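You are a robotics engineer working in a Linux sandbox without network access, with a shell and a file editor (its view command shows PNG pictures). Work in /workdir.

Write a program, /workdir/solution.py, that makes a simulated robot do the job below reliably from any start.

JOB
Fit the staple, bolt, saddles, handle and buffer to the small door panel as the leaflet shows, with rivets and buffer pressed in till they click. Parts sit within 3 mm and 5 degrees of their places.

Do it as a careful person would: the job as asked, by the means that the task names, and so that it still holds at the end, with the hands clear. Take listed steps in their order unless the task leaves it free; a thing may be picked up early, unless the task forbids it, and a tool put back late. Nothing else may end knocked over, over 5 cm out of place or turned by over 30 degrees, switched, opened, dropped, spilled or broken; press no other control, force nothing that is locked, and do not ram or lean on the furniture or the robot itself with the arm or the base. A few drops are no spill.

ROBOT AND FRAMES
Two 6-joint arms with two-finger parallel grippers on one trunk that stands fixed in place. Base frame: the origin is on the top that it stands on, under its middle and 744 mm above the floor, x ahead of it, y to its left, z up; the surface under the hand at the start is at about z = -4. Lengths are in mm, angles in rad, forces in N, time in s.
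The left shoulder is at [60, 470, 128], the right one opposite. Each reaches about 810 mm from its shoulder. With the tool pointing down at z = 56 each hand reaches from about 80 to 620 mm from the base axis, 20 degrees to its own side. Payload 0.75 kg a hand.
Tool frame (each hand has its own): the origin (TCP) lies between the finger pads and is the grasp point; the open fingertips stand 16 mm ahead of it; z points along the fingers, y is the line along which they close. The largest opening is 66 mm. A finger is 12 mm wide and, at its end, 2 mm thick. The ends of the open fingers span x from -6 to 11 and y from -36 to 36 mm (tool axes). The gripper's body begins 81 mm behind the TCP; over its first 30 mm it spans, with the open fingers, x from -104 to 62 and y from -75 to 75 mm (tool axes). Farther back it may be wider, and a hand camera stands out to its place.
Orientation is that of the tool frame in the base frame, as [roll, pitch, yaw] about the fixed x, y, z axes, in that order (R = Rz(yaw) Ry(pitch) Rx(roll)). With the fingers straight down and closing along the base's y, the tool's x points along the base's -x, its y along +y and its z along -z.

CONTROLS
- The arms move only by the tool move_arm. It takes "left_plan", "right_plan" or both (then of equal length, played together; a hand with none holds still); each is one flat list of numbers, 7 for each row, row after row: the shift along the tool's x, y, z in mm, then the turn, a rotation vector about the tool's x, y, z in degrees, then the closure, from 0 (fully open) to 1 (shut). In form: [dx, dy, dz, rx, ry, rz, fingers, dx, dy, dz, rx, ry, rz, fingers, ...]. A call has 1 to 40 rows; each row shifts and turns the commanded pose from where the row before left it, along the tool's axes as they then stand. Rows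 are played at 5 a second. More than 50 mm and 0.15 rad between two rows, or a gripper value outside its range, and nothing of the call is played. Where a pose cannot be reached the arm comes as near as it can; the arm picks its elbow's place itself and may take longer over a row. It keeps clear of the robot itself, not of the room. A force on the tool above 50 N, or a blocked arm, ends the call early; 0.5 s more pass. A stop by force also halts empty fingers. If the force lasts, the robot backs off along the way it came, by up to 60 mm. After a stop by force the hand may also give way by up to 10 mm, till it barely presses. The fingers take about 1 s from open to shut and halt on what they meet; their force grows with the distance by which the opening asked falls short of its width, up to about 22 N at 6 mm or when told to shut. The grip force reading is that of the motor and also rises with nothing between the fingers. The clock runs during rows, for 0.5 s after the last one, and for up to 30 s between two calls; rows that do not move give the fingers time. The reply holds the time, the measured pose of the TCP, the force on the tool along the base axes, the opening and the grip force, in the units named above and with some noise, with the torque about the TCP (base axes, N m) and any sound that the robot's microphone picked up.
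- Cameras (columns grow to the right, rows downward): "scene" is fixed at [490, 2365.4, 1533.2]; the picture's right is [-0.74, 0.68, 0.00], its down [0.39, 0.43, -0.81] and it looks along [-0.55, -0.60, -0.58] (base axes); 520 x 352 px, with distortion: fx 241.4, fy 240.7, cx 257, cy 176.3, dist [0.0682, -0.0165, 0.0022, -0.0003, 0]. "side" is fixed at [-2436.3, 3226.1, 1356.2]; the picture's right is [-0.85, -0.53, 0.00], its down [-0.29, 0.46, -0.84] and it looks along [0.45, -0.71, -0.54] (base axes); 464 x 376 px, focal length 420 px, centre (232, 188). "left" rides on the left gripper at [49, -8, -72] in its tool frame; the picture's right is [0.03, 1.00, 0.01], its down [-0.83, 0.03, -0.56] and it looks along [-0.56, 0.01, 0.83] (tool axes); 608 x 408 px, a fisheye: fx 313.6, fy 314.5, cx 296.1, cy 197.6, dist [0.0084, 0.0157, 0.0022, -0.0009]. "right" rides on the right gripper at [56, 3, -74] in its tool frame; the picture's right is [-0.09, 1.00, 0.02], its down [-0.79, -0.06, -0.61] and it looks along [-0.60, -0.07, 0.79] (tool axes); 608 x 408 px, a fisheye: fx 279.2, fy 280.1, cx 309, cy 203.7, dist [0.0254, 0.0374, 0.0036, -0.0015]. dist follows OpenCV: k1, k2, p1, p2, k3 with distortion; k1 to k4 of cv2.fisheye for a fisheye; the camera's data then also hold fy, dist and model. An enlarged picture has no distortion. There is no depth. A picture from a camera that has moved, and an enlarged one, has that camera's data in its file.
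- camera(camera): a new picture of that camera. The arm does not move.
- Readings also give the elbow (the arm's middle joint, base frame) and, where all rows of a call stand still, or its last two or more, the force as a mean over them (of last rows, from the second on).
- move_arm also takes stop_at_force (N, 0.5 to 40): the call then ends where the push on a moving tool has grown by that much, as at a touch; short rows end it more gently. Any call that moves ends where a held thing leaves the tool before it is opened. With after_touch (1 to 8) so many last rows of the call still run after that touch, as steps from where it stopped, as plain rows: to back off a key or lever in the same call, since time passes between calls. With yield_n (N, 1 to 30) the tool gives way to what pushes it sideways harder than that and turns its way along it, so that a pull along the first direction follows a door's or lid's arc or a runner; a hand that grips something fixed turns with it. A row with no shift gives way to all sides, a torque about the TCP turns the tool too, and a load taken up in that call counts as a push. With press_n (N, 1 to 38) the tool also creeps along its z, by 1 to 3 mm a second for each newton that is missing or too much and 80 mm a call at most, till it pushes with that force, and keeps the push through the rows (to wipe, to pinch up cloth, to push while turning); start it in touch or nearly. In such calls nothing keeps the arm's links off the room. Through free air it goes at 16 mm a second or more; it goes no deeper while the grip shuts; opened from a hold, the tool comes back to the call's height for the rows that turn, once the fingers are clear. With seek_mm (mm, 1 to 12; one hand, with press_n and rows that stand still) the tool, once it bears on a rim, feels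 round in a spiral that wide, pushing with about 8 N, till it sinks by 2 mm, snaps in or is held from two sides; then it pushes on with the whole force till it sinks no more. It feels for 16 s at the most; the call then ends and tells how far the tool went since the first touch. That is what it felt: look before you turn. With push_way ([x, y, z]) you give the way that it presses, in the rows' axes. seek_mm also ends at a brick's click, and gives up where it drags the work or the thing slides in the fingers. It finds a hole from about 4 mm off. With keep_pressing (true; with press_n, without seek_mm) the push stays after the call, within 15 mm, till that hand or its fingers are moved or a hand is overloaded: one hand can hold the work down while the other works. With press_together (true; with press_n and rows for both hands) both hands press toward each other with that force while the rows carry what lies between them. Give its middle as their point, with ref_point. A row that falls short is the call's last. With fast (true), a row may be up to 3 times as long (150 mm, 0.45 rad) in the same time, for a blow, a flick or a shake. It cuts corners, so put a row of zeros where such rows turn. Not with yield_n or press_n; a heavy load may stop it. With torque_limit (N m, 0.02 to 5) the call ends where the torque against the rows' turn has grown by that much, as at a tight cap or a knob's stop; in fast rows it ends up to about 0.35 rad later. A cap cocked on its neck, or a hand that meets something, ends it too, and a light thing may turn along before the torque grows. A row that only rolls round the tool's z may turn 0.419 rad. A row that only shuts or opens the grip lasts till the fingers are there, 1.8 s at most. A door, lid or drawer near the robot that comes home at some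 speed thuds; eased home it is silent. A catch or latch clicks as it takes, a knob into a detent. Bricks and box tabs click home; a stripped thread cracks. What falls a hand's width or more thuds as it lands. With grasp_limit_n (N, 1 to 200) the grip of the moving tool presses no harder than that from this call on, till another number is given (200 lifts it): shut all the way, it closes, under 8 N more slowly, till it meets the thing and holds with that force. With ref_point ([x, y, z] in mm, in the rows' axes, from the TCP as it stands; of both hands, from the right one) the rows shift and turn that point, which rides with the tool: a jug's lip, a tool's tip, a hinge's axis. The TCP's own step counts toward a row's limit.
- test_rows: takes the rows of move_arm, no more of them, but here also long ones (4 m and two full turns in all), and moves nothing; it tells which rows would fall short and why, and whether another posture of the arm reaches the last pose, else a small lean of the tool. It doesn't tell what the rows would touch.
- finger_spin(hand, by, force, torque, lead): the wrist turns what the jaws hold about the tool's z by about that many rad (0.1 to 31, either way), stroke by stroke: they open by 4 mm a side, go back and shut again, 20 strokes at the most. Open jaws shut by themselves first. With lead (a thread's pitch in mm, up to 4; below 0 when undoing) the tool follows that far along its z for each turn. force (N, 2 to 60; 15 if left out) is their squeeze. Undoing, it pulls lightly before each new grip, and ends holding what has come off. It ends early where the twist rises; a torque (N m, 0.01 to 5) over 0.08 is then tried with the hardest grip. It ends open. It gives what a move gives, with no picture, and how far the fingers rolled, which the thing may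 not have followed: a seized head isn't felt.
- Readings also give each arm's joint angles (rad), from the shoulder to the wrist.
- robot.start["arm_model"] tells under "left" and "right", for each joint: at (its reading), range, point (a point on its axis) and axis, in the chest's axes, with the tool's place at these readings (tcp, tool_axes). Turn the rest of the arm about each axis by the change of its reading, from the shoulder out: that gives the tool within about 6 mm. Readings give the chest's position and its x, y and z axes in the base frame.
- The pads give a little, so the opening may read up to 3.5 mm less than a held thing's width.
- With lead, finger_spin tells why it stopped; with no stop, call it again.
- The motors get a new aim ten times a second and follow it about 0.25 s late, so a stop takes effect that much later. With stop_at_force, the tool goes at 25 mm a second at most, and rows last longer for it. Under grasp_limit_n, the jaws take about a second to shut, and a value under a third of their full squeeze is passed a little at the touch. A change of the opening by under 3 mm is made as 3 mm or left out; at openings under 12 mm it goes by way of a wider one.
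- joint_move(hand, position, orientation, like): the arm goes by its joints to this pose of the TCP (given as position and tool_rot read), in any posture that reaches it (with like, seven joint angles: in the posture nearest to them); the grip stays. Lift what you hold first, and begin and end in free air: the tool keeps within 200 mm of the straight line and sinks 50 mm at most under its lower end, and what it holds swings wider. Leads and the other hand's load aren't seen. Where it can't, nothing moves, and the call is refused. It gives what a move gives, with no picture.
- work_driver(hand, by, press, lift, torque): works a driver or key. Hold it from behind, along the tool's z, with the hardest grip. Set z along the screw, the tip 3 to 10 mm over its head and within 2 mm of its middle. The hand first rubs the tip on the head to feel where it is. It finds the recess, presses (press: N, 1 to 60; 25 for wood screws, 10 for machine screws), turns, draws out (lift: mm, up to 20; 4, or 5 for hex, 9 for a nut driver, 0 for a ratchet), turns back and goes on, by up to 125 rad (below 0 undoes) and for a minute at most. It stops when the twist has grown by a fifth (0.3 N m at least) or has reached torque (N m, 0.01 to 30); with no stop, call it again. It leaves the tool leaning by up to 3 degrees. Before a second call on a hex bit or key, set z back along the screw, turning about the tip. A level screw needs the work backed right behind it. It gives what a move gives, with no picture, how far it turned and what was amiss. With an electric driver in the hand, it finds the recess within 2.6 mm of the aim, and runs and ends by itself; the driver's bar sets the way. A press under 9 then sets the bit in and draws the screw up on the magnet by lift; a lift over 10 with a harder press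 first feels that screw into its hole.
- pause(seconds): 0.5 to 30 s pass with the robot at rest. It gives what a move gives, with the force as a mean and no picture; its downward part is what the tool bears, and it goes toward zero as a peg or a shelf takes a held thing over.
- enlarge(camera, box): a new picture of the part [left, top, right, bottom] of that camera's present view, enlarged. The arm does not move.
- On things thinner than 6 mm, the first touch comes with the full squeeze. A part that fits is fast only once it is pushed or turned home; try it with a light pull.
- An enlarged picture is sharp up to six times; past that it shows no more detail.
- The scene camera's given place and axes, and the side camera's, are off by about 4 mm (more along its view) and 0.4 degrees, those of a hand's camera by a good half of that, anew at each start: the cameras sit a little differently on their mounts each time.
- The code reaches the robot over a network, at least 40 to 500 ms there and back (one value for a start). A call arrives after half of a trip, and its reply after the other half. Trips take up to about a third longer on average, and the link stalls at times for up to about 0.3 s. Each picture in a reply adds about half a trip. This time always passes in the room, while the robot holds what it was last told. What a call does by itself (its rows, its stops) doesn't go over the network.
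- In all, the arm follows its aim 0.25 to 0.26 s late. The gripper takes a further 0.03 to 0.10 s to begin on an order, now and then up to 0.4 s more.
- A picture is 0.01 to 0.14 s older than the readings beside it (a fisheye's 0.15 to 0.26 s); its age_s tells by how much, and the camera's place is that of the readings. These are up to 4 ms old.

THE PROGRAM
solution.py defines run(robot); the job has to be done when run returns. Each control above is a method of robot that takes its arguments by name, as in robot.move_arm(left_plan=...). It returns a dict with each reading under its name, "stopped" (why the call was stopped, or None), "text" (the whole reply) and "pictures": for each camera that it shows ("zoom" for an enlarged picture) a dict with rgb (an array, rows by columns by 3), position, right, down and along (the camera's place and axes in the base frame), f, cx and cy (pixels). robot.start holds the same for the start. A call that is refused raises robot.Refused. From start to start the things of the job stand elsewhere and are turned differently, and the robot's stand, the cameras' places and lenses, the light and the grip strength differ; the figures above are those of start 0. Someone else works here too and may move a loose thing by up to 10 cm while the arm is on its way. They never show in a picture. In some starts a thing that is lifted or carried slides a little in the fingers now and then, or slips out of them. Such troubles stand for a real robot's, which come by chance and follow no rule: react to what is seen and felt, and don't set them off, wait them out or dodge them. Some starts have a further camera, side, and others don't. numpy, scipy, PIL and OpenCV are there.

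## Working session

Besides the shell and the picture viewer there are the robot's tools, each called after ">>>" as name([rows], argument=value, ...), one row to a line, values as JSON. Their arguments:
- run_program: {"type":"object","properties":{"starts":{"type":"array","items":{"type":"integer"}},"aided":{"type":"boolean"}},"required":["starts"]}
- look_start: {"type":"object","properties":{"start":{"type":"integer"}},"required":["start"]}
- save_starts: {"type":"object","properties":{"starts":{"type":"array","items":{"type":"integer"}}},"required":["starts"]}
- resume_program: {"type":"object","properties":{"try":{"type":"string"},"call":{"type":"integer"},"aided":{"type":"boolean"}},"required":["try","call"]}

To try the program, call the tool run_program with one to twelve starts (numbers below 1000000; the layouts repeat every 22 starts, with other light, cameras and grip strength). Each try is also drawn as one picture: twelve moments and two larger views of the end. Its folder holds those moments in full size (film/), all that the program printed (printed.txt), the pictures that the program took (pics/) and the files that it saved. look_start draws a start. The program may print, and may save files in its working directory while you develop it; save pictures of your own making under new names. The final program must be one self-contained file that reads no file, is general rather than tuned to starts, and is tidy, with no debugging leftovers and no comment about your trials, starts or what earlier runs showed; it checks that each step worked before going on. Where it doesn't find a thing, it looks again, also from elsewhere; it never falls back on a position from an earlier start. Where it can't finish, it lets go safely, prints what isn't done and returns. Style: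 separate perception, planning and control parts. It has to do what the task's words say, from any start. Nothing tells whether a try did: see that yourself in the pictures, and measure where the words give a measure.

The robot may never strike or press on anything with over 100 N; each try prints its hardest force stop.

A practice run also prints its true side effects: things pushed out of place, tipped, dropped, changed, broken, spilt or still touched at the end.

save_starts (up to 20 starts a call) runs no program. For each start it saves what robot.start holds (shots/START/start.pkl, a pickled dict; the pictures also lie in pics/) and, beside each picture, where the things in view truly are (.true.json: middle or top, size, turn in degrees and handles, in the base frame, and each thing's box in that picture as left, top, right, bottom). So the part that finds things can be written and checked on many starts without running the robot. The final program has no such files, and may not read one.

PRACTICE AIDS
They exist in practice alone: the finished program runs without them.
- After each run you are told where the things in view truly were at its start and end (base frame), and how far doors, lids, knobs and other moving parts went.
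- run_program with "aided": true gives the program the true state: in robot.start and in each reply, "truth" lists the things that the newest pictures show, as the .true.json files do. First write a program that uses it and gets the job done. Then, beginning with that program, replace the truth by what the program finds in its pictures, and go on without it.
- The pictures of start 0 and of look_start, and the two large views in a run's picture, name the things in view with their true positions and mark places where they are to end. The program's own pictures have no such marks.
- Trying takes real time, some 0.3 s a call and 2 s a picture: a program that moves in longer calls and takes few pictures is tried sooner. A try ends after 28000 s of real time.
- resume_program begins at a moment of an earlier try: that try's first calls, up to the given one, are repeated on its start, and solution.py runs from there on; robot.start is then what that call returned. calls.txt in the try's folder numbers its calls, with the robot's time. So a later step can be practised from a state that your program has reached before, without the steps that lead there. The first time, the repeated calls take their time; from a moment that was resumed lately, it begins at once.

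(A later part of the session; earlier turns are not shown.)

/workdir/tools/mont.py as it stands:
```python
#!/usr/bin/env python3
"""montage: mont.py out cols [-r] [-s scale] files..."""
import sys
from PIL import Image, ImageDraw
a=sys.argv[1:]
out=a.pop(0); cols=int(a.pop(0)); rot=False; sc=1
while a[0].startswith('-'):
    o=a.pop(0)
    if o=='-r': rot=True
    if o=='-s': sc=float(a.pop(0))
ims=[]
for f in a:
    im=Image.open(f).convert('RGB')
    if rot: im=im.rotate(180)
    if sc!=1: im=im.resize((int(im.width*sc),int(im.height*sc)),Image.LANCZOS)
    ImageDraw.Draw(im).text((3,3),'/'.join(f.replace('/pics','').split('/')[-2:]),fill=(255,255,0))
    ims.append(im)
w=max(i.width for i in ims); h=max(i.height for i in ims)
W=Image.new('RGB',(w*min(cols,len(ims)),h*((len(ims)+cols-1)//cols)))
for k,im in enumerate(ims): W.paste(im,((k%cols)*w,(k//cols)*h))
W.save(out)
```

>>> run_program(starts=[2], aided=true)

```text
start 2: the program ran to its end; ended at 258 s after 156 calls; force stops 0; side effects: none; picture: runs/013_start2/film.png
truly, at the start (base frame, mm): wide-footed staple middle [261.0, -213.0, 4.0], turned -6.0 degrees; heavy hasp bolt middle [513.0, 385.0, -3.0], turned 126.0 degrees; bolt saddle middle [140.0, -362.0, -2.0], turned -101.0 degrees; bolt saddle middle [78.0, -145.0, -2.0], turned -140.0 degrees; pull handle middle [124.0, 228.0, 9.0], turned -92.0 degrees; brass rivet middle [456.0, -153.0, -5.0], turned -88.0 degrees; brass rivet middle [136.0, -286.0, -5.0], turned -173.0 degrees; brass rivet middle [408.0, -212.0, -5.0], turned 32.0 degrees; brass rivet middle [528.0, -280.0, -5.0], turned 28.0 degrees; brass rivet middle [446.0, 17.0, -5.0], turned 126.0 degrees; brass rivet middle [199.0, -416.0, -5.0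], turned 176.0 degrees; brass rivet middle [359.0, -259.0, -5.0], turned -11.0 degrees; brass rivet middle [534.0, -320.0, -5.0], turned 31.0 degrees; rubber buffer middle [425.0, -302.0, 0.0], turned -69.0 degrees; hinge carton middle [174.0, 723.0, 1.0], turned 173.0 degrees
truly, at the end (base frame, mm): wide-footed staple middle [261.0, -213.0, 4.0], turned -6.0 degrees; heavy hasp bolt middle [513.0, 385.0, -3.0], turned 126.0 degrees; pull handle middle [124.0, 228.0, 9.0], turned -92.0 degrees; brass rivet middle [456.0, -153.0, -5.0], turned -88.0 degrees; brass rivet middle [408.0, -212.0, -5.0], turned 32.0 degrees; brass rivet middle [528.0, -280.0, -5.0], turned 28.0 degrees; brass rivet middle [446.0, 17.0, -5.0], turned 126.0 degrees; brass rivet middle [199.0, -416.0, -5.0], turned 176.0 degrees; brass rivet middle [359.0, -259.0, -5.0], turned -11.0 degrees; brass rivet middle [534.0, -320.0, -5.0], turned 31.0 degrees; rubber buffer middle [425.0, -302.0, 0.0], turned -69.0 degrees; hinge carton middle [174.0, 723.0, 1.0], turned 173.0 degrees
```

```bash
cd /workdir && cat runs/013_start2/notes.txt | cut -c1-150 | head -60; python3 tools/mont.py /tmp/a.png 7 -s 0.35 $(ls runs/013_start2/v*.jpg | head -28)
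```

```text
[35] cal 48.579084396362305 42.259183406829834
[38] identify [ 262.52 -213.5    -8.55] ('staple', np.float64(0.84), np.float64(1.0), array([ 262.9 , -213.35,   -8.05,   -0.01,   -0.13,  174.14]))
[39] identify [  79.19 -146.48   -8.55] ('saddle', np.float64(0.79), np.float64(1.0), array([  79.3 , -146.03,   -8.36,    0.33,    0.29,  130.52]))
[40] identify [ 137.73 -286.24   -8.55] ('rivet', np.float64(0.62), np.float64(1.0), array([ 142.02, -290.43,   -3.52,   32.19,   74.03,  -39.19]))
[41] identify [ 361.12 -258.92   -8.55] ('rivet', np.float64(0.52), np.float64(1.0), array([ 355.35, -257.6 ,   -3.41, -108.2 ,   10.45,  132.63]))
[42] identify [ 457.93 -153.63   -8.55] ('rivet', np.float64(0.65), np.float64(1.0), array([ 452.25, -149.96,   -3.3 ,  -96.54,   28.16,  117.83]))
[43] identify [ 141.86 -362.71   -8.55] ('saddle', np.float64(0.49), np.float64(1.0), array([ 142.1 , -362.64,   -8.48,    0.32,   -0.34,  169.01]))
[44] identify [ 409.45 -211.5    -8.55] ('rivet', np.float64(0.58), np.float64(1.0), array([ 408.82, -217.04,   -3.23,   62.81,   59.35,  -76.04]))
[45] identify [ 294.67 -255.     -8.55] ('rivet', np.float64(0.29), np.float64(1.0), array([ 294.25, -248.79,   -3.5 ,  -60.47,   61.  ,   73.84]))
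[46] identify [ 426.75 -301.38   -8.55] ('buffer', np.float64(0.45), np.float64(1.0), array([ 426.12, -299.39,   -0.28,   53.68,   78.27,  -53.78]))
[49] identify [447.26  18.41  -8.55] ('rivet', np.float64(0.64), np.float64(1.0), array([450.07,  13.37,  -3.4 ,  36.64,  72.89, -44.1 ]))
[50] identify [392.77 107.44  -8.55] None
[54] identify [536.56 298.7   -8.55] ('rivet', np.float64(0.31), np.float64(1.0), array([535.8 , 293.05,  -3.43,  32.67,  73.25, -40.16]))
[55] identify [335.02 274.23  -8.55] None
[56] identify [399.68 344.69  -8.55] None
[57] identify [412.85 236.64  -8.55] ('rivet', np.float64(0.27), np.float64(1.0), array([414.15, 231.94,  -3.39,  66.48,  56.91, -81.36]))
[58] identify [315.64 230.31  -8.55] None
[59] identify [311.23 137.48  -8.55] None
[60] identify [318.81 341.47  -8.55] None
[63] identify [123.18 227.13  -8.55] ('handle', np.float64(0.82), np.float64(1.0), array([123.05, 227.21,  -8.64,   0.31,  -0.2 , 178.61]))
[67] identify [ 363.54 -258.05   -8.55] ('rivet', np.float64(0.6), np.float64(1.0), array([ 354.91, -257.75,   -3.26, -108.53,   10.55,  132.68]))
[68] identify [ 201.01 -416.85   -8.55] ('rivet', np.float64(0.45), np.float64(1.0), array([ 206.73, -416.81,   -3.37,    2.78,   78.52,   -3.33]))
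[69] identify [ 141.43 -362.66   -8.55] ('saddle', np.float64(0.58), np.float64(1.0), array([ 141.69, -362.79,   -8.35,    1.04,   -0.52,  169.16]))
[70] identify [ 528.65 -278.8    -8.55] ('rivet', np.float64(0.63), np.float64(1.0), array([ 528.97, -284.69,   -3.42,   65.96,   57.53,  -80.44]))
[71] identify [ 426.53 -300.95   -8.55] ('buffer', np.float64(0.51), np.float64(1.0), array([ 425.9 , -299.39,   -0.21,   53.36,   78.07,  -53.76]))
[72] identify [ 497.88 -199.7    -8.55] None
[75] identify [ 536.59 -319.19   -8.55] ('rivet', np.float64(0.6), np.float64(1.0), array([ 531.81, -322.33,   -3.29,   96.98,   27.17, -118.87]))
[76] identify [ 426.92 -301.76   -8.55] ('buffer', np.float64(0.48), np.float64(1.0), array([ 426.35, -300.07,   -0.23,   53.81,   77.96,  -53.64]))
[77] identify [ 300.42 -379.93   -8.55] None
[81] identify [511.68 386.06  -8.55] ('bolt', np.float64(0.83), np.float64(1.0), array([486.37, 361.32,  -1.75,   0.69,  -0.01, 126.22]))
[82] identify [408.42 234.83  -8.55] ('rivet', np.float64(0.29), np.float64(1.0), array([416.36, 231.93,  -3.46,  57.32,  63.23, -69.68]))
[83] identify [335.19 276.93  -8.55] None
[84] identify [416.21 237.74  -8.55] ('rivet', np.float64(0.27), np.float64(1.0), array([410.21, 246.93,  -3.36, -61.52,  60.15,  75.24]))
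[87] identify [400.18 346.03  -8.55] ('rivet', np.float64(0.32), np.float64(1.0), array([ 395.57,  343.54,   -3.48,  103.42,   17.44, -127.62]))
[88] identify [310.87 330.97  -8.55] None
[91] identify [316.97 229.98  -8.55] None
[92] identify [390.38 129.94  -8.55] None
[93] identify [406.94 232.98  -8.55] ('rivet', np.float64(0.33), np.float64(1.0), array([411.39, 230.29,  -3.58,  58.8 ,  61.8 , -72.3 ]))
[94] identify [418.44 236.05  -8.55] ('rivet', np.float64(0.26), np.float64(1.0), array([416.58, 231.9 ,  -3.59,  57.84,  64.09, -69.31]))
[97] identify [409.37 237.34  -8.55] ('rivet', np.float64(0.32), np.float64(1.0), array([411.29, 231.78,  -3.51,  54.56,  64.62, -66.57]))
[98] identify [319.58 342.26  -8.55] None
[99] identify [411.75 336.76  -8.55] ('rivet', np.float64(0.27), np.float64(1.0), array([410.37, 343.59,  -3.33, -61.  ,  60.3 ,  74.8 ]))
[100] identify [335.76 286.06  -8.55] None
[101] identify [309.19 233.91  -8.55] None
[102] identify [508.5  344.78  -8.55] None
[106] identify [ 426.16 -301.22   -8.55] ('buffer', np.float64(0.48), np.float64(1.0), array([ 426.45, -299.34,   -0.31,   53.63,   78.17,  -53.5 ]))
[107] identify [ 255.23 -249.55   -8.55] None
[110] identify [ 200.93 -416.65   -8.55] ('rivet', np.float64(0.41), np.float64(1.0), array([ 206.36, -416.82,   -3.5 ,    1.18,   78.28,   -1.96]))
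[111] identify [ 256.53 -390.54   -8.55] None
[112] identify [ 303.43 -377.27   -8.55] None
[115] identify [ 300.03 -379.82   -8.55] None
[116] identify [ 426.07 -301.78   -8.55] ('buffer', np.float64(0.53), np.float64(1.0), array([ 425.28, -300.18,   -0.17,   53.33,   77.83,  -53.99]))
[119] identify [391.86 122.1   -8.55] None
[120] identify [ 294.09 -257.24   -8.55] None
[123] identify [410.64 230.04  -8.55] ('rivet', np.float64(0.38), np.float64(1.0), array([ 406.46,  232.4 ,   -3.43,   99.23,   23.2 , -122.78]))
[124] identify [-73.72 556.05  -8.55] None
[125] identify [386.06 227.71  -8.55] None
[133] identify [411.17 241.17  -8.55] ('rivet', np.float64(0.34), np.float64(1.0), array([416.34, 232.26,  -3.48,  57.69,  63.01, -69.99]))
[134] identify [335.32 276.53  -8.55] None
[135] identify [403.45 332.81  -8.55] ('rivet', np.float64(0.25), np.float64(1.0), array([408.55, 336.34,  -3.45, -68.75,  55.22,  84.32]))
```

View /tmp/a.png

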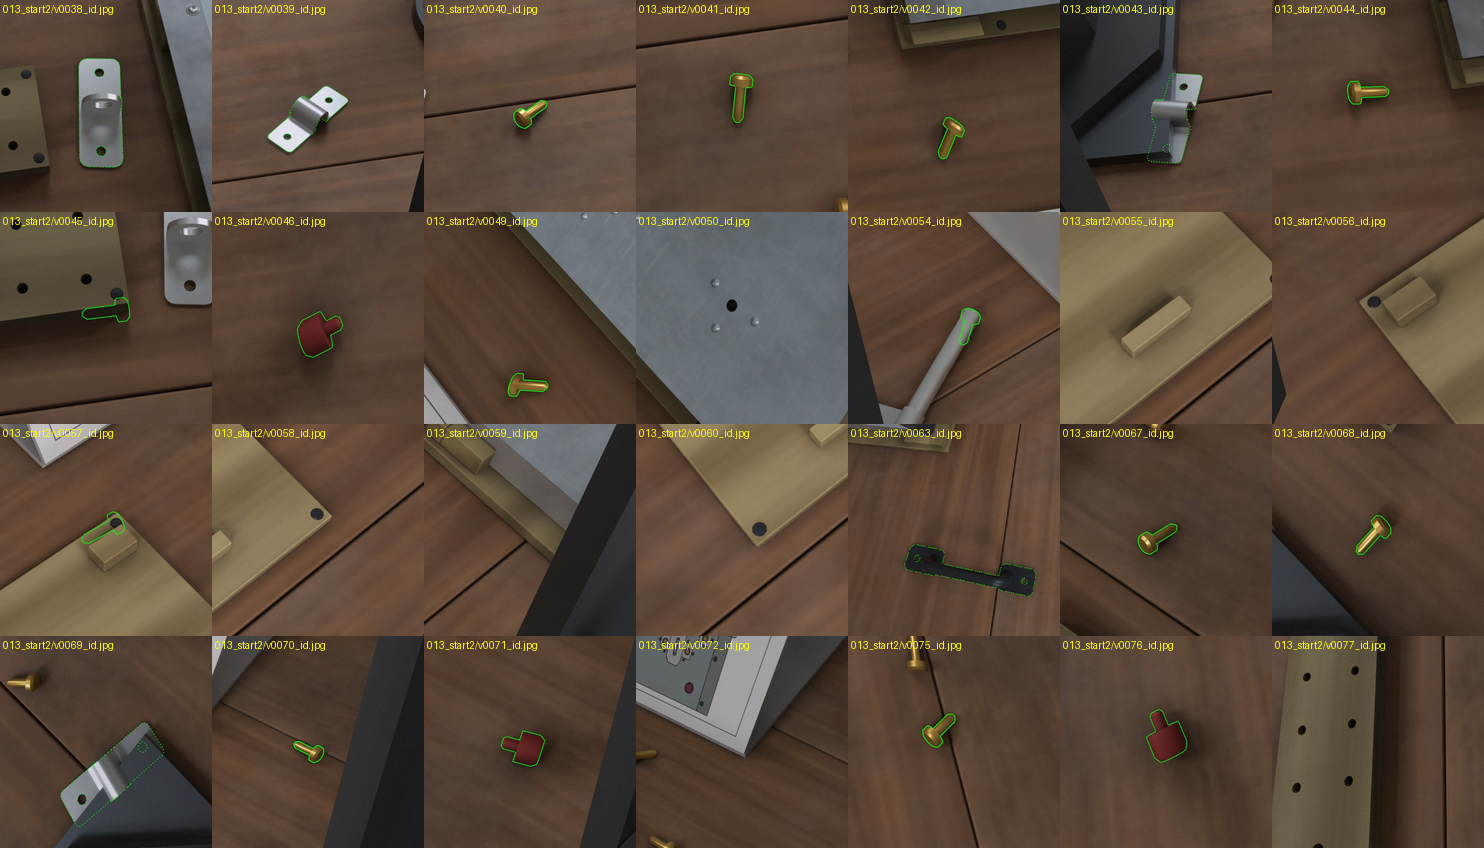

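```bash
cd /workdir && wc -l src/* dev/* tools/* 2>/dev/null | grep -v pkl && cat src/00_head.py src/10_shapes.py
```

```text
    169 src/00_head.py
    193 src/10_shapes.py
    257 src/20_camera.py
    167 src/30_recognition.py
    159 src/40_bench.py
    194 src/50_planning.py
    118 src/60_control.py
    113 src/70_job.py
      0 dev/__pycache__
     66 dev/base0.py
     24 dev/c0.py
     41 dev/cal1.py
     37 dev/cal2.py
     37 dev/cal3.py
     37 dev/cal4.py
     51 dev/data.py
     35 dev/devjob.py
     18 dev/devlog.py
     13 dev/fr1.py
      8 dev/fr2.py
   1384 dev/lib.py
     10 dev/logs.py
    105 dev/measure.py
     18 dev/t_bench.py
     12 dev/t_cal.py
     20 dev/t_cal2.py
     52 dev/t_cal3.py
     39 dev/t_plan.py
     32 dev/t_seed.py
     39 dev/x_cal.py
     30 dev/x_ctl.py
     24 dev/x_ctl2.py
     12 dev/x_pick.py
     40 dev/x_survey.py
      7 tools/build.py
     21 tools/mont.py
   3633 total
"""Fits the staple, bolt, saddles, handle, rivets and buffer to the small door panel.

Both arms are first calibrated against the panel's holes. Then the bench is surveyed and the parts
are fitted in the leaflet's order; each one is measured in the hand before it is set down and is
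looked at again afterwards. Lengths are in mm, angles in rad, poses are 4 x 4 matrices.
"""
import itertools
from dataclasses import dataclass, field
from functools import cached_property

import cv2
import numpy as np
from scipy import ndimage
from scipy.optimize import least_squares
from scipy.spatial import ConvexHull
from scipy.spatial.transform import Rotation

SIDES = ("right", "left")
DEG = np.pi / 180
UP = np.array([0.0, 0.0, 1.0])


class Setback(Exception):
    """A step did not work out; it may be tried again after a new look."""


# ======================================================================================
# Geometry
# ======================================================================================

def turn(axis, angle):
    """Rotation(s) about the x, y or z axis (0, 1, 2)."""
    angle = np.asarray(angle, float)
    i, j = (axis + 1) % 3, (axis + 2) % 3
    out = np.zeros(angle.shape + (3, 3))
    out[..., axis, axis] = 1
    out[..., i, i] = out[..., j, j] = np.cos(angle)
    out[..., j, i] = np.sin(angle)
    out[..., i, j] = -np.sin(angle)
    return out


def pose(rotation=None, position=(0, 0, 0)):
    rotation = np.eye(3) if rotation is None else rotation
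    position = np.asarray(position, float)
    out = np.zeros(np.broadcast_shapes(rotation.shape[:-2], position.shape[:-1]) + (4, 4))
    out[..., :3, :3], out[..., :3, 3], out[..., 3, 3] = rotation, position, 1
    return out


def invert(frame):
    back = np.swapaxes(frame[..., :3, :3], -1, -2)
    return pose(back, -(back @ frame[..., :3, 3:])[..., 0])


def apply(frame, points):
    """Points (one, or rows of them) moved by one pose or by a stack of poses."""
    points = np.asarray(points, float)
    if points.ndim == 1:
        return frame[..., :3, :3] @ points + frame[..., :3, 3]
    return points @ np.swapaxes(frame[..., :3, :3], -1, -2) + frame[..., None, :3, 3]


def shifted(frame, offset):
    return pose(frame[..., :3, :3], frame[..., :3, 3] + offset)


def from_twist(twist):
    """Pose from a shift and a rotation vector."""
    return pose(Rotation.from_rotvec(twist[3:]).as_matrix(), twist[:3])


def to_twist(frame):
    return np.concatenate([frame[..., :3, 3], Rotation.from_matrix(frame[..., :3, :3]).as_rotvec()], -1)


def nudged(frame, twist, pivot):
    """The pose after a shift and a turn about a pivot, both given in the outer frame."""
    return shifted(from_twist(twist) @ shifted(frame, -pivot), pivot)


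def norm(vectors):
    return np.linalg.norm(vectors, axis=-1)


def unit(vectors):
    vectors = np.asarray(vectors, float)
    return vectors / np.maximum(norm(vectors), 1e-9)[..., None]


def angle_between(a, b):
    return np.arccos(np.clip((unit(a) * unit(b)).sum(-1), -1, 1))


def swing(a, b):
    """Rotation vector of the shortest turn that takes direction a to direction b."""
    return unit(np.cross(a, b)) * angle_between(a, b)


def grid(*axes):
    """All combinations of the given values, one array for each."""
    return [values.ravel() for values in np.meshgrid(*axes, indexing="ij")]


class Kinematics:
    """One six-joint arm with a spherical wrist, elbow up and wrist bent forward."""

    def __init__(self, start, side):
        model = start["arm_model"][side]
        points = np.array(model["point"])
        upper = points[3] - points[1]
        self.sign = np.sign(model["axis"][0][2])
        self.shoulder = points[1] + np.round(start["chest position"])
        self.upper, self.fore = norm(upper), norm(points[5] - points[3])
        self.hand = norm(model["tcp"] - points[5])
        ahead = turn(2, self.sign * model["at"][0])[:, 0]
        self.crank = np.arctan2(upper @ ahead, upper[2]) - model["at"][1]
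        limits = np.delete(model["range"], 2, axis=0)
        self.low = np.maximum(limits[:, 0] + 0.08, [-9, -9, self.crank + 0.3, -2.3, 0.3, -9])
        self.high = np.minimum(limits[:, 1] - 0.08, [9, 9, 2.85, 2.3, 2.05, 9])

    def frames(self, q):
        """Elbow, wrist, the six joint axes and the tool's pose."""
        q = np.moveaxis(np.asarray(q, float), -1, 0)
        waist = turn(2, self.sign * q[0])
        fore = waist @ turn(1, q[1] + q[2])
        rolled = fore @ turn(2, self.sign * q[3])
        tool = rolled @ turn(1, q[4]) @ turn(2, self.sign * q[5])
        elbow = self.shoulder + self.upper * (waist @ turn(1, q[1] + self.crank))[..., 2]
        wrist = elbow + self.fore * fore[..., 2]
        axes = np.stack([self.sign * waist[..., 2], waist[..., 1], waist[..., 1],
                         self.sign * fore[..., 2], rolled[..., 1], self.sign * tool[..., 2]], -2)
        return elbow, wrist, axes, pose(tool, wrist + self.hand * tool[..., 2])

    def forward(self, q):
        return self.frames(q)[3]

    def inverse(self, tool):
        """Joint angles for tool poses; a pose out of reach gives a stretched arm."""
        x, y, z = np.moveaxis(tool[..., :3, 3] - self.hand * tool[..., :3, 2] - self.shoulder, -1, 0)
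        cosine = (x * x + y * y + z * z - self.upper ** 2 - self.fore ** 2) / (2 * self.upper * self.fore)
        bend, heading = np.arccos(np.clip(cosine, -1, 1)), np.arctan2(y, x)
        lean = (np.arctan2(np.hypot(x, y), z)
                - np.arctan2(self.fore * np.sin(bend), self.upper + self.fore * np.cos(bend)))
        m = np.swapaxes(turn(2, heading) @ turn(1, lean + bend), -1, -2) @ tool[..., :3, :3]
        return np.stack([self.sign * heading, lean - self.crank, bend + self.crank,
                         self.sign * np.arctan2(m[..., 1, 2], m[..., 0, 2]),
                         np.arccos(np.clip(m[..., 2, 2], -1, 1)),
                         self.sign * np.arctan2(m[..., 2, 1], -m[..., 2, 0])], -1)

    def slack(self, q):
        """Distance to the nearest joint limit or singular posture; below 0 when beyond it."""
        return np.minimum(q - self.low, self.high - q).min(-1)

    def jacobian(self, q, point):
        """Shift of a point on the tool and turn of the tool, for each joint."""
        elbow, wrist, axes, _ = self.frames(q)
        origins = np.array([self.shoulder, self.shoulder, elbow, wrist, wrist, wrist])
        return np.hstack([np.cross(axes, point - origins), axes]).T

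    def gravity(self, q):
        """Torque of the arm's own weight on each joint, in N m."""
        elbow, wrist, _, tool = self.frames(q)
        links = ((2, 7.7, self.shoulder + 0.65 * (elbow - self.shoulder)),
                 (3, 12.5, (elbow + wrist) / 2), (6, 9.5, wrist + 120 * tool[:3, 2]))
        torque = np.zeros(6)
        for joints, weight, centre in links:
            torque[:joints] -= weight * self.jacobian(q, centre)[2, :joints] / 1000
        return torque
# ======================================================================================
# The things of the job, at size factor 1, and the hand. Shapes are lists of convex pieces.
# ======================================================================================

def ring(radius, z=0.0):
    angle = np.arange(24) * 15 * DEG
    return np.column_stack([radius * np.cos(angle), radius * np.sin(angle), np.full(24, z)])


def lathe(*profile):
    return np.vstack([ring(radius, z) for radius, z in profile])


def rounded(x0, x1, y0, y1, z, corner):
    centres = [(x1 - corner, y1 - corner), (x0 + corner, y1 - corner),
               (x0 + corner, y0 + corner), (x1 - corner, y0 + corner)]
    return np.vstack([ring(corner, z)[np.arange(6 * k, 6 * k + 7, 2) % 24] + [x, y, 0]
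                      for k, (x, y) in enumerate(centres)])


def block(xs, ys, zs):
    return np.column_stack(grid(xs, ys, zs)).astype(float)


def chain(sections):
    return [np.vstack(pair) for pair in zip(sections, sections[1:])]


def mirrored(pieces):
    return pieces + [piece * [-1, 1, 1] for piece in pieces]


# Panel frame: on its top face, in the middle of the left saddle, x along the bolt.
PANEL_HOLES = np.array([[36, -52, 0], [84, -52, 0], [0, 23, 0], [0, -23, 0], [111, 23, 0], [111, -23, 0],
                        [-83, 19, 0], [-83, -89, 0], [107, -105, 0]], float)
PANEL_MIDDLE = np.array([6.0, -35.0, 0.0])
PANEL_TOP = 30.0
PANEL_IN_JIG = ([block((-155, 158), (-135, 65), (-30, 0)), block((-170, 163), (-151, 81), (-30, -22))]
                + [block(xs, (-146, 76), (-30, -8)) for xs in ((-166, -112), (95, 163))])

# Tool frame: the middle of the fingertips' edge, and the sections of a shut finger.
FINGERTIP = np.array([3.3, 0.0, 16.5])
FINGER = [block((-1.7, 8.3), (0, 1.5), 16.5), block((-23.5, 19.5), (5, 23.5), -35),
          block((-30, 28.5), (6, 25), -50), block((-28, 25), (6, 25), -60)]


def studded(*spans):
    """Points all over a box, under 20 mm apart."""
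    return block(*(np.linspace(low, high, int((high - low) / 20) + 2) for low, high in spans))


# The gripper's rail, its two cameras and the wrist.
HAND = np.vstack([studded((-20, 19), (-75, 75), (-98, -70)), studded((44, 63), (-19, 19), (-95, -70)),
                  studded((-112, -40), (-24, 24), (-135, -88)), lathe(*((35, z) for z in range(-225, -110, 22)))[::3]])


def finger_points(narrowest, widest):
    """Points on the fingers at all openings between two widths."""
    cuts = []
    for depth in (0, 4, 9, 16, 25, 36, 51, 66):
        xs = np.linspace(-1.7 - 0.42 * depth, 8.3 + max(0.215 * depth, 0.6 * depth - 20), 3 + min(depth // 9, 3))
        ys = np.linspace(narrowest / 2 + 0.1 * depth, widest / 2 + min(1.5 + 0.43 * depth, 25), 3)
        cuts.append(block(xs, np.append(ys, -ys), FINGERTIP[2] - depth))
    return np.vstack(cuts)


@dataclass
class Grip:
    """One way to hold a part: the tool's pose in the part's frame. Not every grip can seat it."""
    tool: np.ndarray
    width: float
    opening: float
    cost: float
    seats: bool


def grips(point, depth, headings, leans, width, openings, cost=0.0, seats=True):
    """Grips with a point of the part between the fingers, at some depth behind their tips."""
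    return [(np.array(point), depth, turn(2, heading * DEG) @ turn(1, np.pi - lean * DEG), width, opening,
             cost + 8 / opening, seats)
            for heading in headings for lean in leans for opening in openings]


class Kind:
    """A kind of part at the size that it has here.

    Its outline is made by solids, by sheets (thin plates of which only the nearer face shows)
    and by the rims of holes. Sheets and rims are given by their top loop.
    """
    PLATE = 2.0

    def __init__(self, name, colour, scale, holds, solids, sheets=(), rims=(), turns=2, lean=0.0):
        self.name, self.colour, self.scale, self.turns = name, colour, scale, turns
        self.solids, self.sheets, self.rims = ([scale * piece for piece in group] for group in (solids, sheets, rims))
        self.pieces = [np.vstack([top, top - self.PLATE * scale * UP]) for top in self.sheets] + self.solids
        self.points = np.vstack(self.pieces)
        self.middle = (self.points.min(0) + self.points.max(0)) / 2
        self.radius = norm(self.points - self.middle).max()
        self.probes = np.vstack([studded(*zip(piece.min(0), piece.max(0))) for piece in self.pieces])
        self.symmetries = pose(turn(2, np.arange(turns) * 2 * np.pi / turns))
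        self.is_pin = lean > 0
        self.lying = turn(1, lean * DEG)
        self.grips = [Grip(pose(rotation, scale * point - rotation @ (FINGERTIP - depth * UP)),
                           scale * width, scale * width + opening, *rest)
                      for point, depth, rotation, width, opening, *rest in holds]

    def aligned(self, frame, reference):
        """Of the poses that look like this one, the nearest to a reference."""
        between = frame[:3, :3].T @ reference[:3, :3]
        angle = np.arctan2(between[1, 0] - between[0, 1], between[0, 0] + between[1, 1])
        notch = 2 * np.pi / self.turns
        return frame @ pose(turn(2, angle if self.is_pin else notch * round(angle / notch)))

    def resting(self, rotation, spot):
        """Pose(s) of the part with these rotations, its middle over a spot on a level surface."""
        lowest = (self.points @ rotation[..., 2, :, None]).min((-1, -2))
        return pose(rotation, spot - rotation @ self.middle * [1, 1, 0] - lowest[..., None] * UP)


def catalogue(scale):
    """The kinds of parts by name. A pin's origin is under its head, the bolt's on its axis."""
    leans = np.arange(-40, 41, 10)
    quarter, half = np.linspace(0, np.pi / 2, 5), np.linspace(0, np.pi, 13)
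    along_x = turn(1, np.pi / 2).T

    eye = np.vstack([block((-1.5, 1.5), (-11, 11), 2)]
                    + [block((-1.5, 1.5), 11 * np.cos(a), 15 + 11 * np.sin(a)) for a in half])
    staple = Kind("staple", "steel", scale,
                  grips((0, 0, 15), 8, (90, 270), leans, 3, (16,)) + grips((0, 0, 14), 6, (0, 180), leans, 22, (12,), 1.5),
                  [eye], [rounded(-33, 33, -12, 12, 2, 5)], mirrored([ring(2.8, 2) + [24, 0, 0]]))

    arch = [[(7.7, 0), (9.2, 2)], [(5.7, 3), (7.7, 4)]] + [[(r * np.cos(a), 6.1 + r * np.sin(a)) for r in (5.7, 7.7)]
                                                           for a in quarter]
    saddle = Kind("saddle", "steel", scale, grips((0, 0, 5.5), 2.3, (90, 270), (-20, -10, 0, 10, 20), 15.4, (12,)),
                  mirrored(chain([np.vstack([block(x, (-11, 11), z) for x, z in cut]) for cut in arch])),
                  mirrored([np.maximum(rounded(0, 33, -11, 11, 2, 3), [8.5, -11, 0])]),
                  mirrored([ring(2.8, 2) + [23, 0, 0]]))

    tube = ([ring(4.4, 2) + [37, 0, 0]] + [(ring(4.4) + [11, 0, 0]) @ turn(1, a) + [26, 0, 20] for a in quarter]
            + [ring(4.4) @ along_x + [0, 0, 31]])
    foot = np.vstack([rounded(29, 64, -11, 11, z, 5) for z in (0, 2)])
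    handle = Kind("handle", "black", scale, grips((0, 0, 31), 9, (0, 180), leans, 8.8, (16,)),
                  mirrored([foot, lathe((7, 2), (4.4, 6)) + [37, 0, 0]] + chain(tube)),
                  rims=mirrored([ring(2.8, 2) + [54, 0, 0]]))

    hasp = np.vstack([block((-15, 15), (-5, -71), 0.8), block((-10, 10), -81, 0.8)])
    bolt = Kind("bolt", "steel", scale,
                [grip for y in (-15, -23, -31) for grip in grips((0, y, 0), 3.7, (90, 270), leans, 30, (14, 8), -y / 8 - 1.8)]
                + [grip for x in (-27, 27) for grip in grips((x, 0, 0), 4.5, (0, 180), leans, 10, (14,), 4)],
                [lathe((4.4, -94.7), (5, -94.1), (5, 104.7), (4.4, 105.3)) @ along_x,
                 lathe((6.2, -16), (6.2, 16)) @ along_x, block((-10, 10), (-81, -79), (-6.3, -1.2))],
                [hasp], [rounded(-2.75, 2.75, -66.8, -38.3, 0.8, 2.75)], turns=1)

    rivet = Kind("rivet", "brass", scale,
                 grips((0, 0, 1.75), 3.3, (0,), (40, 45, 50, 55), 11, (12, 7))
                 + grips((0, 0, 1.75), 4.3, (0, 180), (40, 50, 60, 70, 79, 90, 100, 110), 11, (12, 7), 0.5, False),
                 [lathe((5.5, 0), (5.5, 3.5), (4.2, 4.8)), lathe((2.5, 0), (2.5, -15), (1.1, -17))],
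                 turns=36, lean=78.6)
    buffer = Kind("buffer", "red", scale,
                  grips((0, 0, 6), 5, (0,), (50, 55), 18, (12, 7))
                  + grips((0, 0, 5), 5, (0, 180), (60, 75, 90, 105, 120), 18, (12, 7), 0.5, False),
                  [lathe((9, 0), (9, 10), (7, 13)), lathe((3.5, 0), (3.5, -7.45), (2.2, -9))],
                  turns=36, lean=90)
    return {kind.name: kind for kind in (staple, saddle, handle, bolt, rivet, buffer)}


def furniture(scale):
    """The rivet rack and the bolt's stand, which are screwed to the bench."""
    holes = np.vstack([block((-60, -30, 0, 30), (-16, 16), 16), block((-73, 73), (-25, 25), 16)])
    rack = Kind("rack", "wood", scale, [], [block((-78, 78), (-30, 30), (0, 16))],
                rims=[ring(2.8) + hole for hole in holes] + [ring(3.8) + [62, 0, 16]])
    cleats = mirrored([block((37, 58), (30, 42), (0, 16))]) + [block((-16, 16), (-37.5, -29.5), (0, 16))]
    stand = Kind("stand", "wood", scale, [], [block((-65, 65), (-54, 54), (0, 6))] + cleats,
                 rims=[ring(3) + screw for screw in block((-60, 60), (-49, 49), 6)] + [cleat[1::2] for cleat in cleats])
    return rack, stand


@dataclass(eq=False)
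class Seat:
    """The place of one part, in the panel's frame."""
    name: str
    position: tuple
    yaw: float = 0.0


def rivet_seats(*holes):
    return [Seat("rivet", PANEL_HOLES[hole] + Kind.PLATE * UP) for hole in holes]


STEPS = ([Seat("staple", (60, -52, 0))], rivet_seats(0, 1), [Seat("bolt", (60, 0, 6.2))],
         [Seat("saddle", (x, 0, 0), np.pi / 2) for x in (0, 111)], rivet_seats(2, 3, 4, 5),
         [Seat("handle", (-83, -35, 0), np.pi / 2)], rivet_seats(6, 7), [Seat("buffer", PANEL_HOLES[8])])
SEATS = [seat for step in STEPS for seat in step]
```

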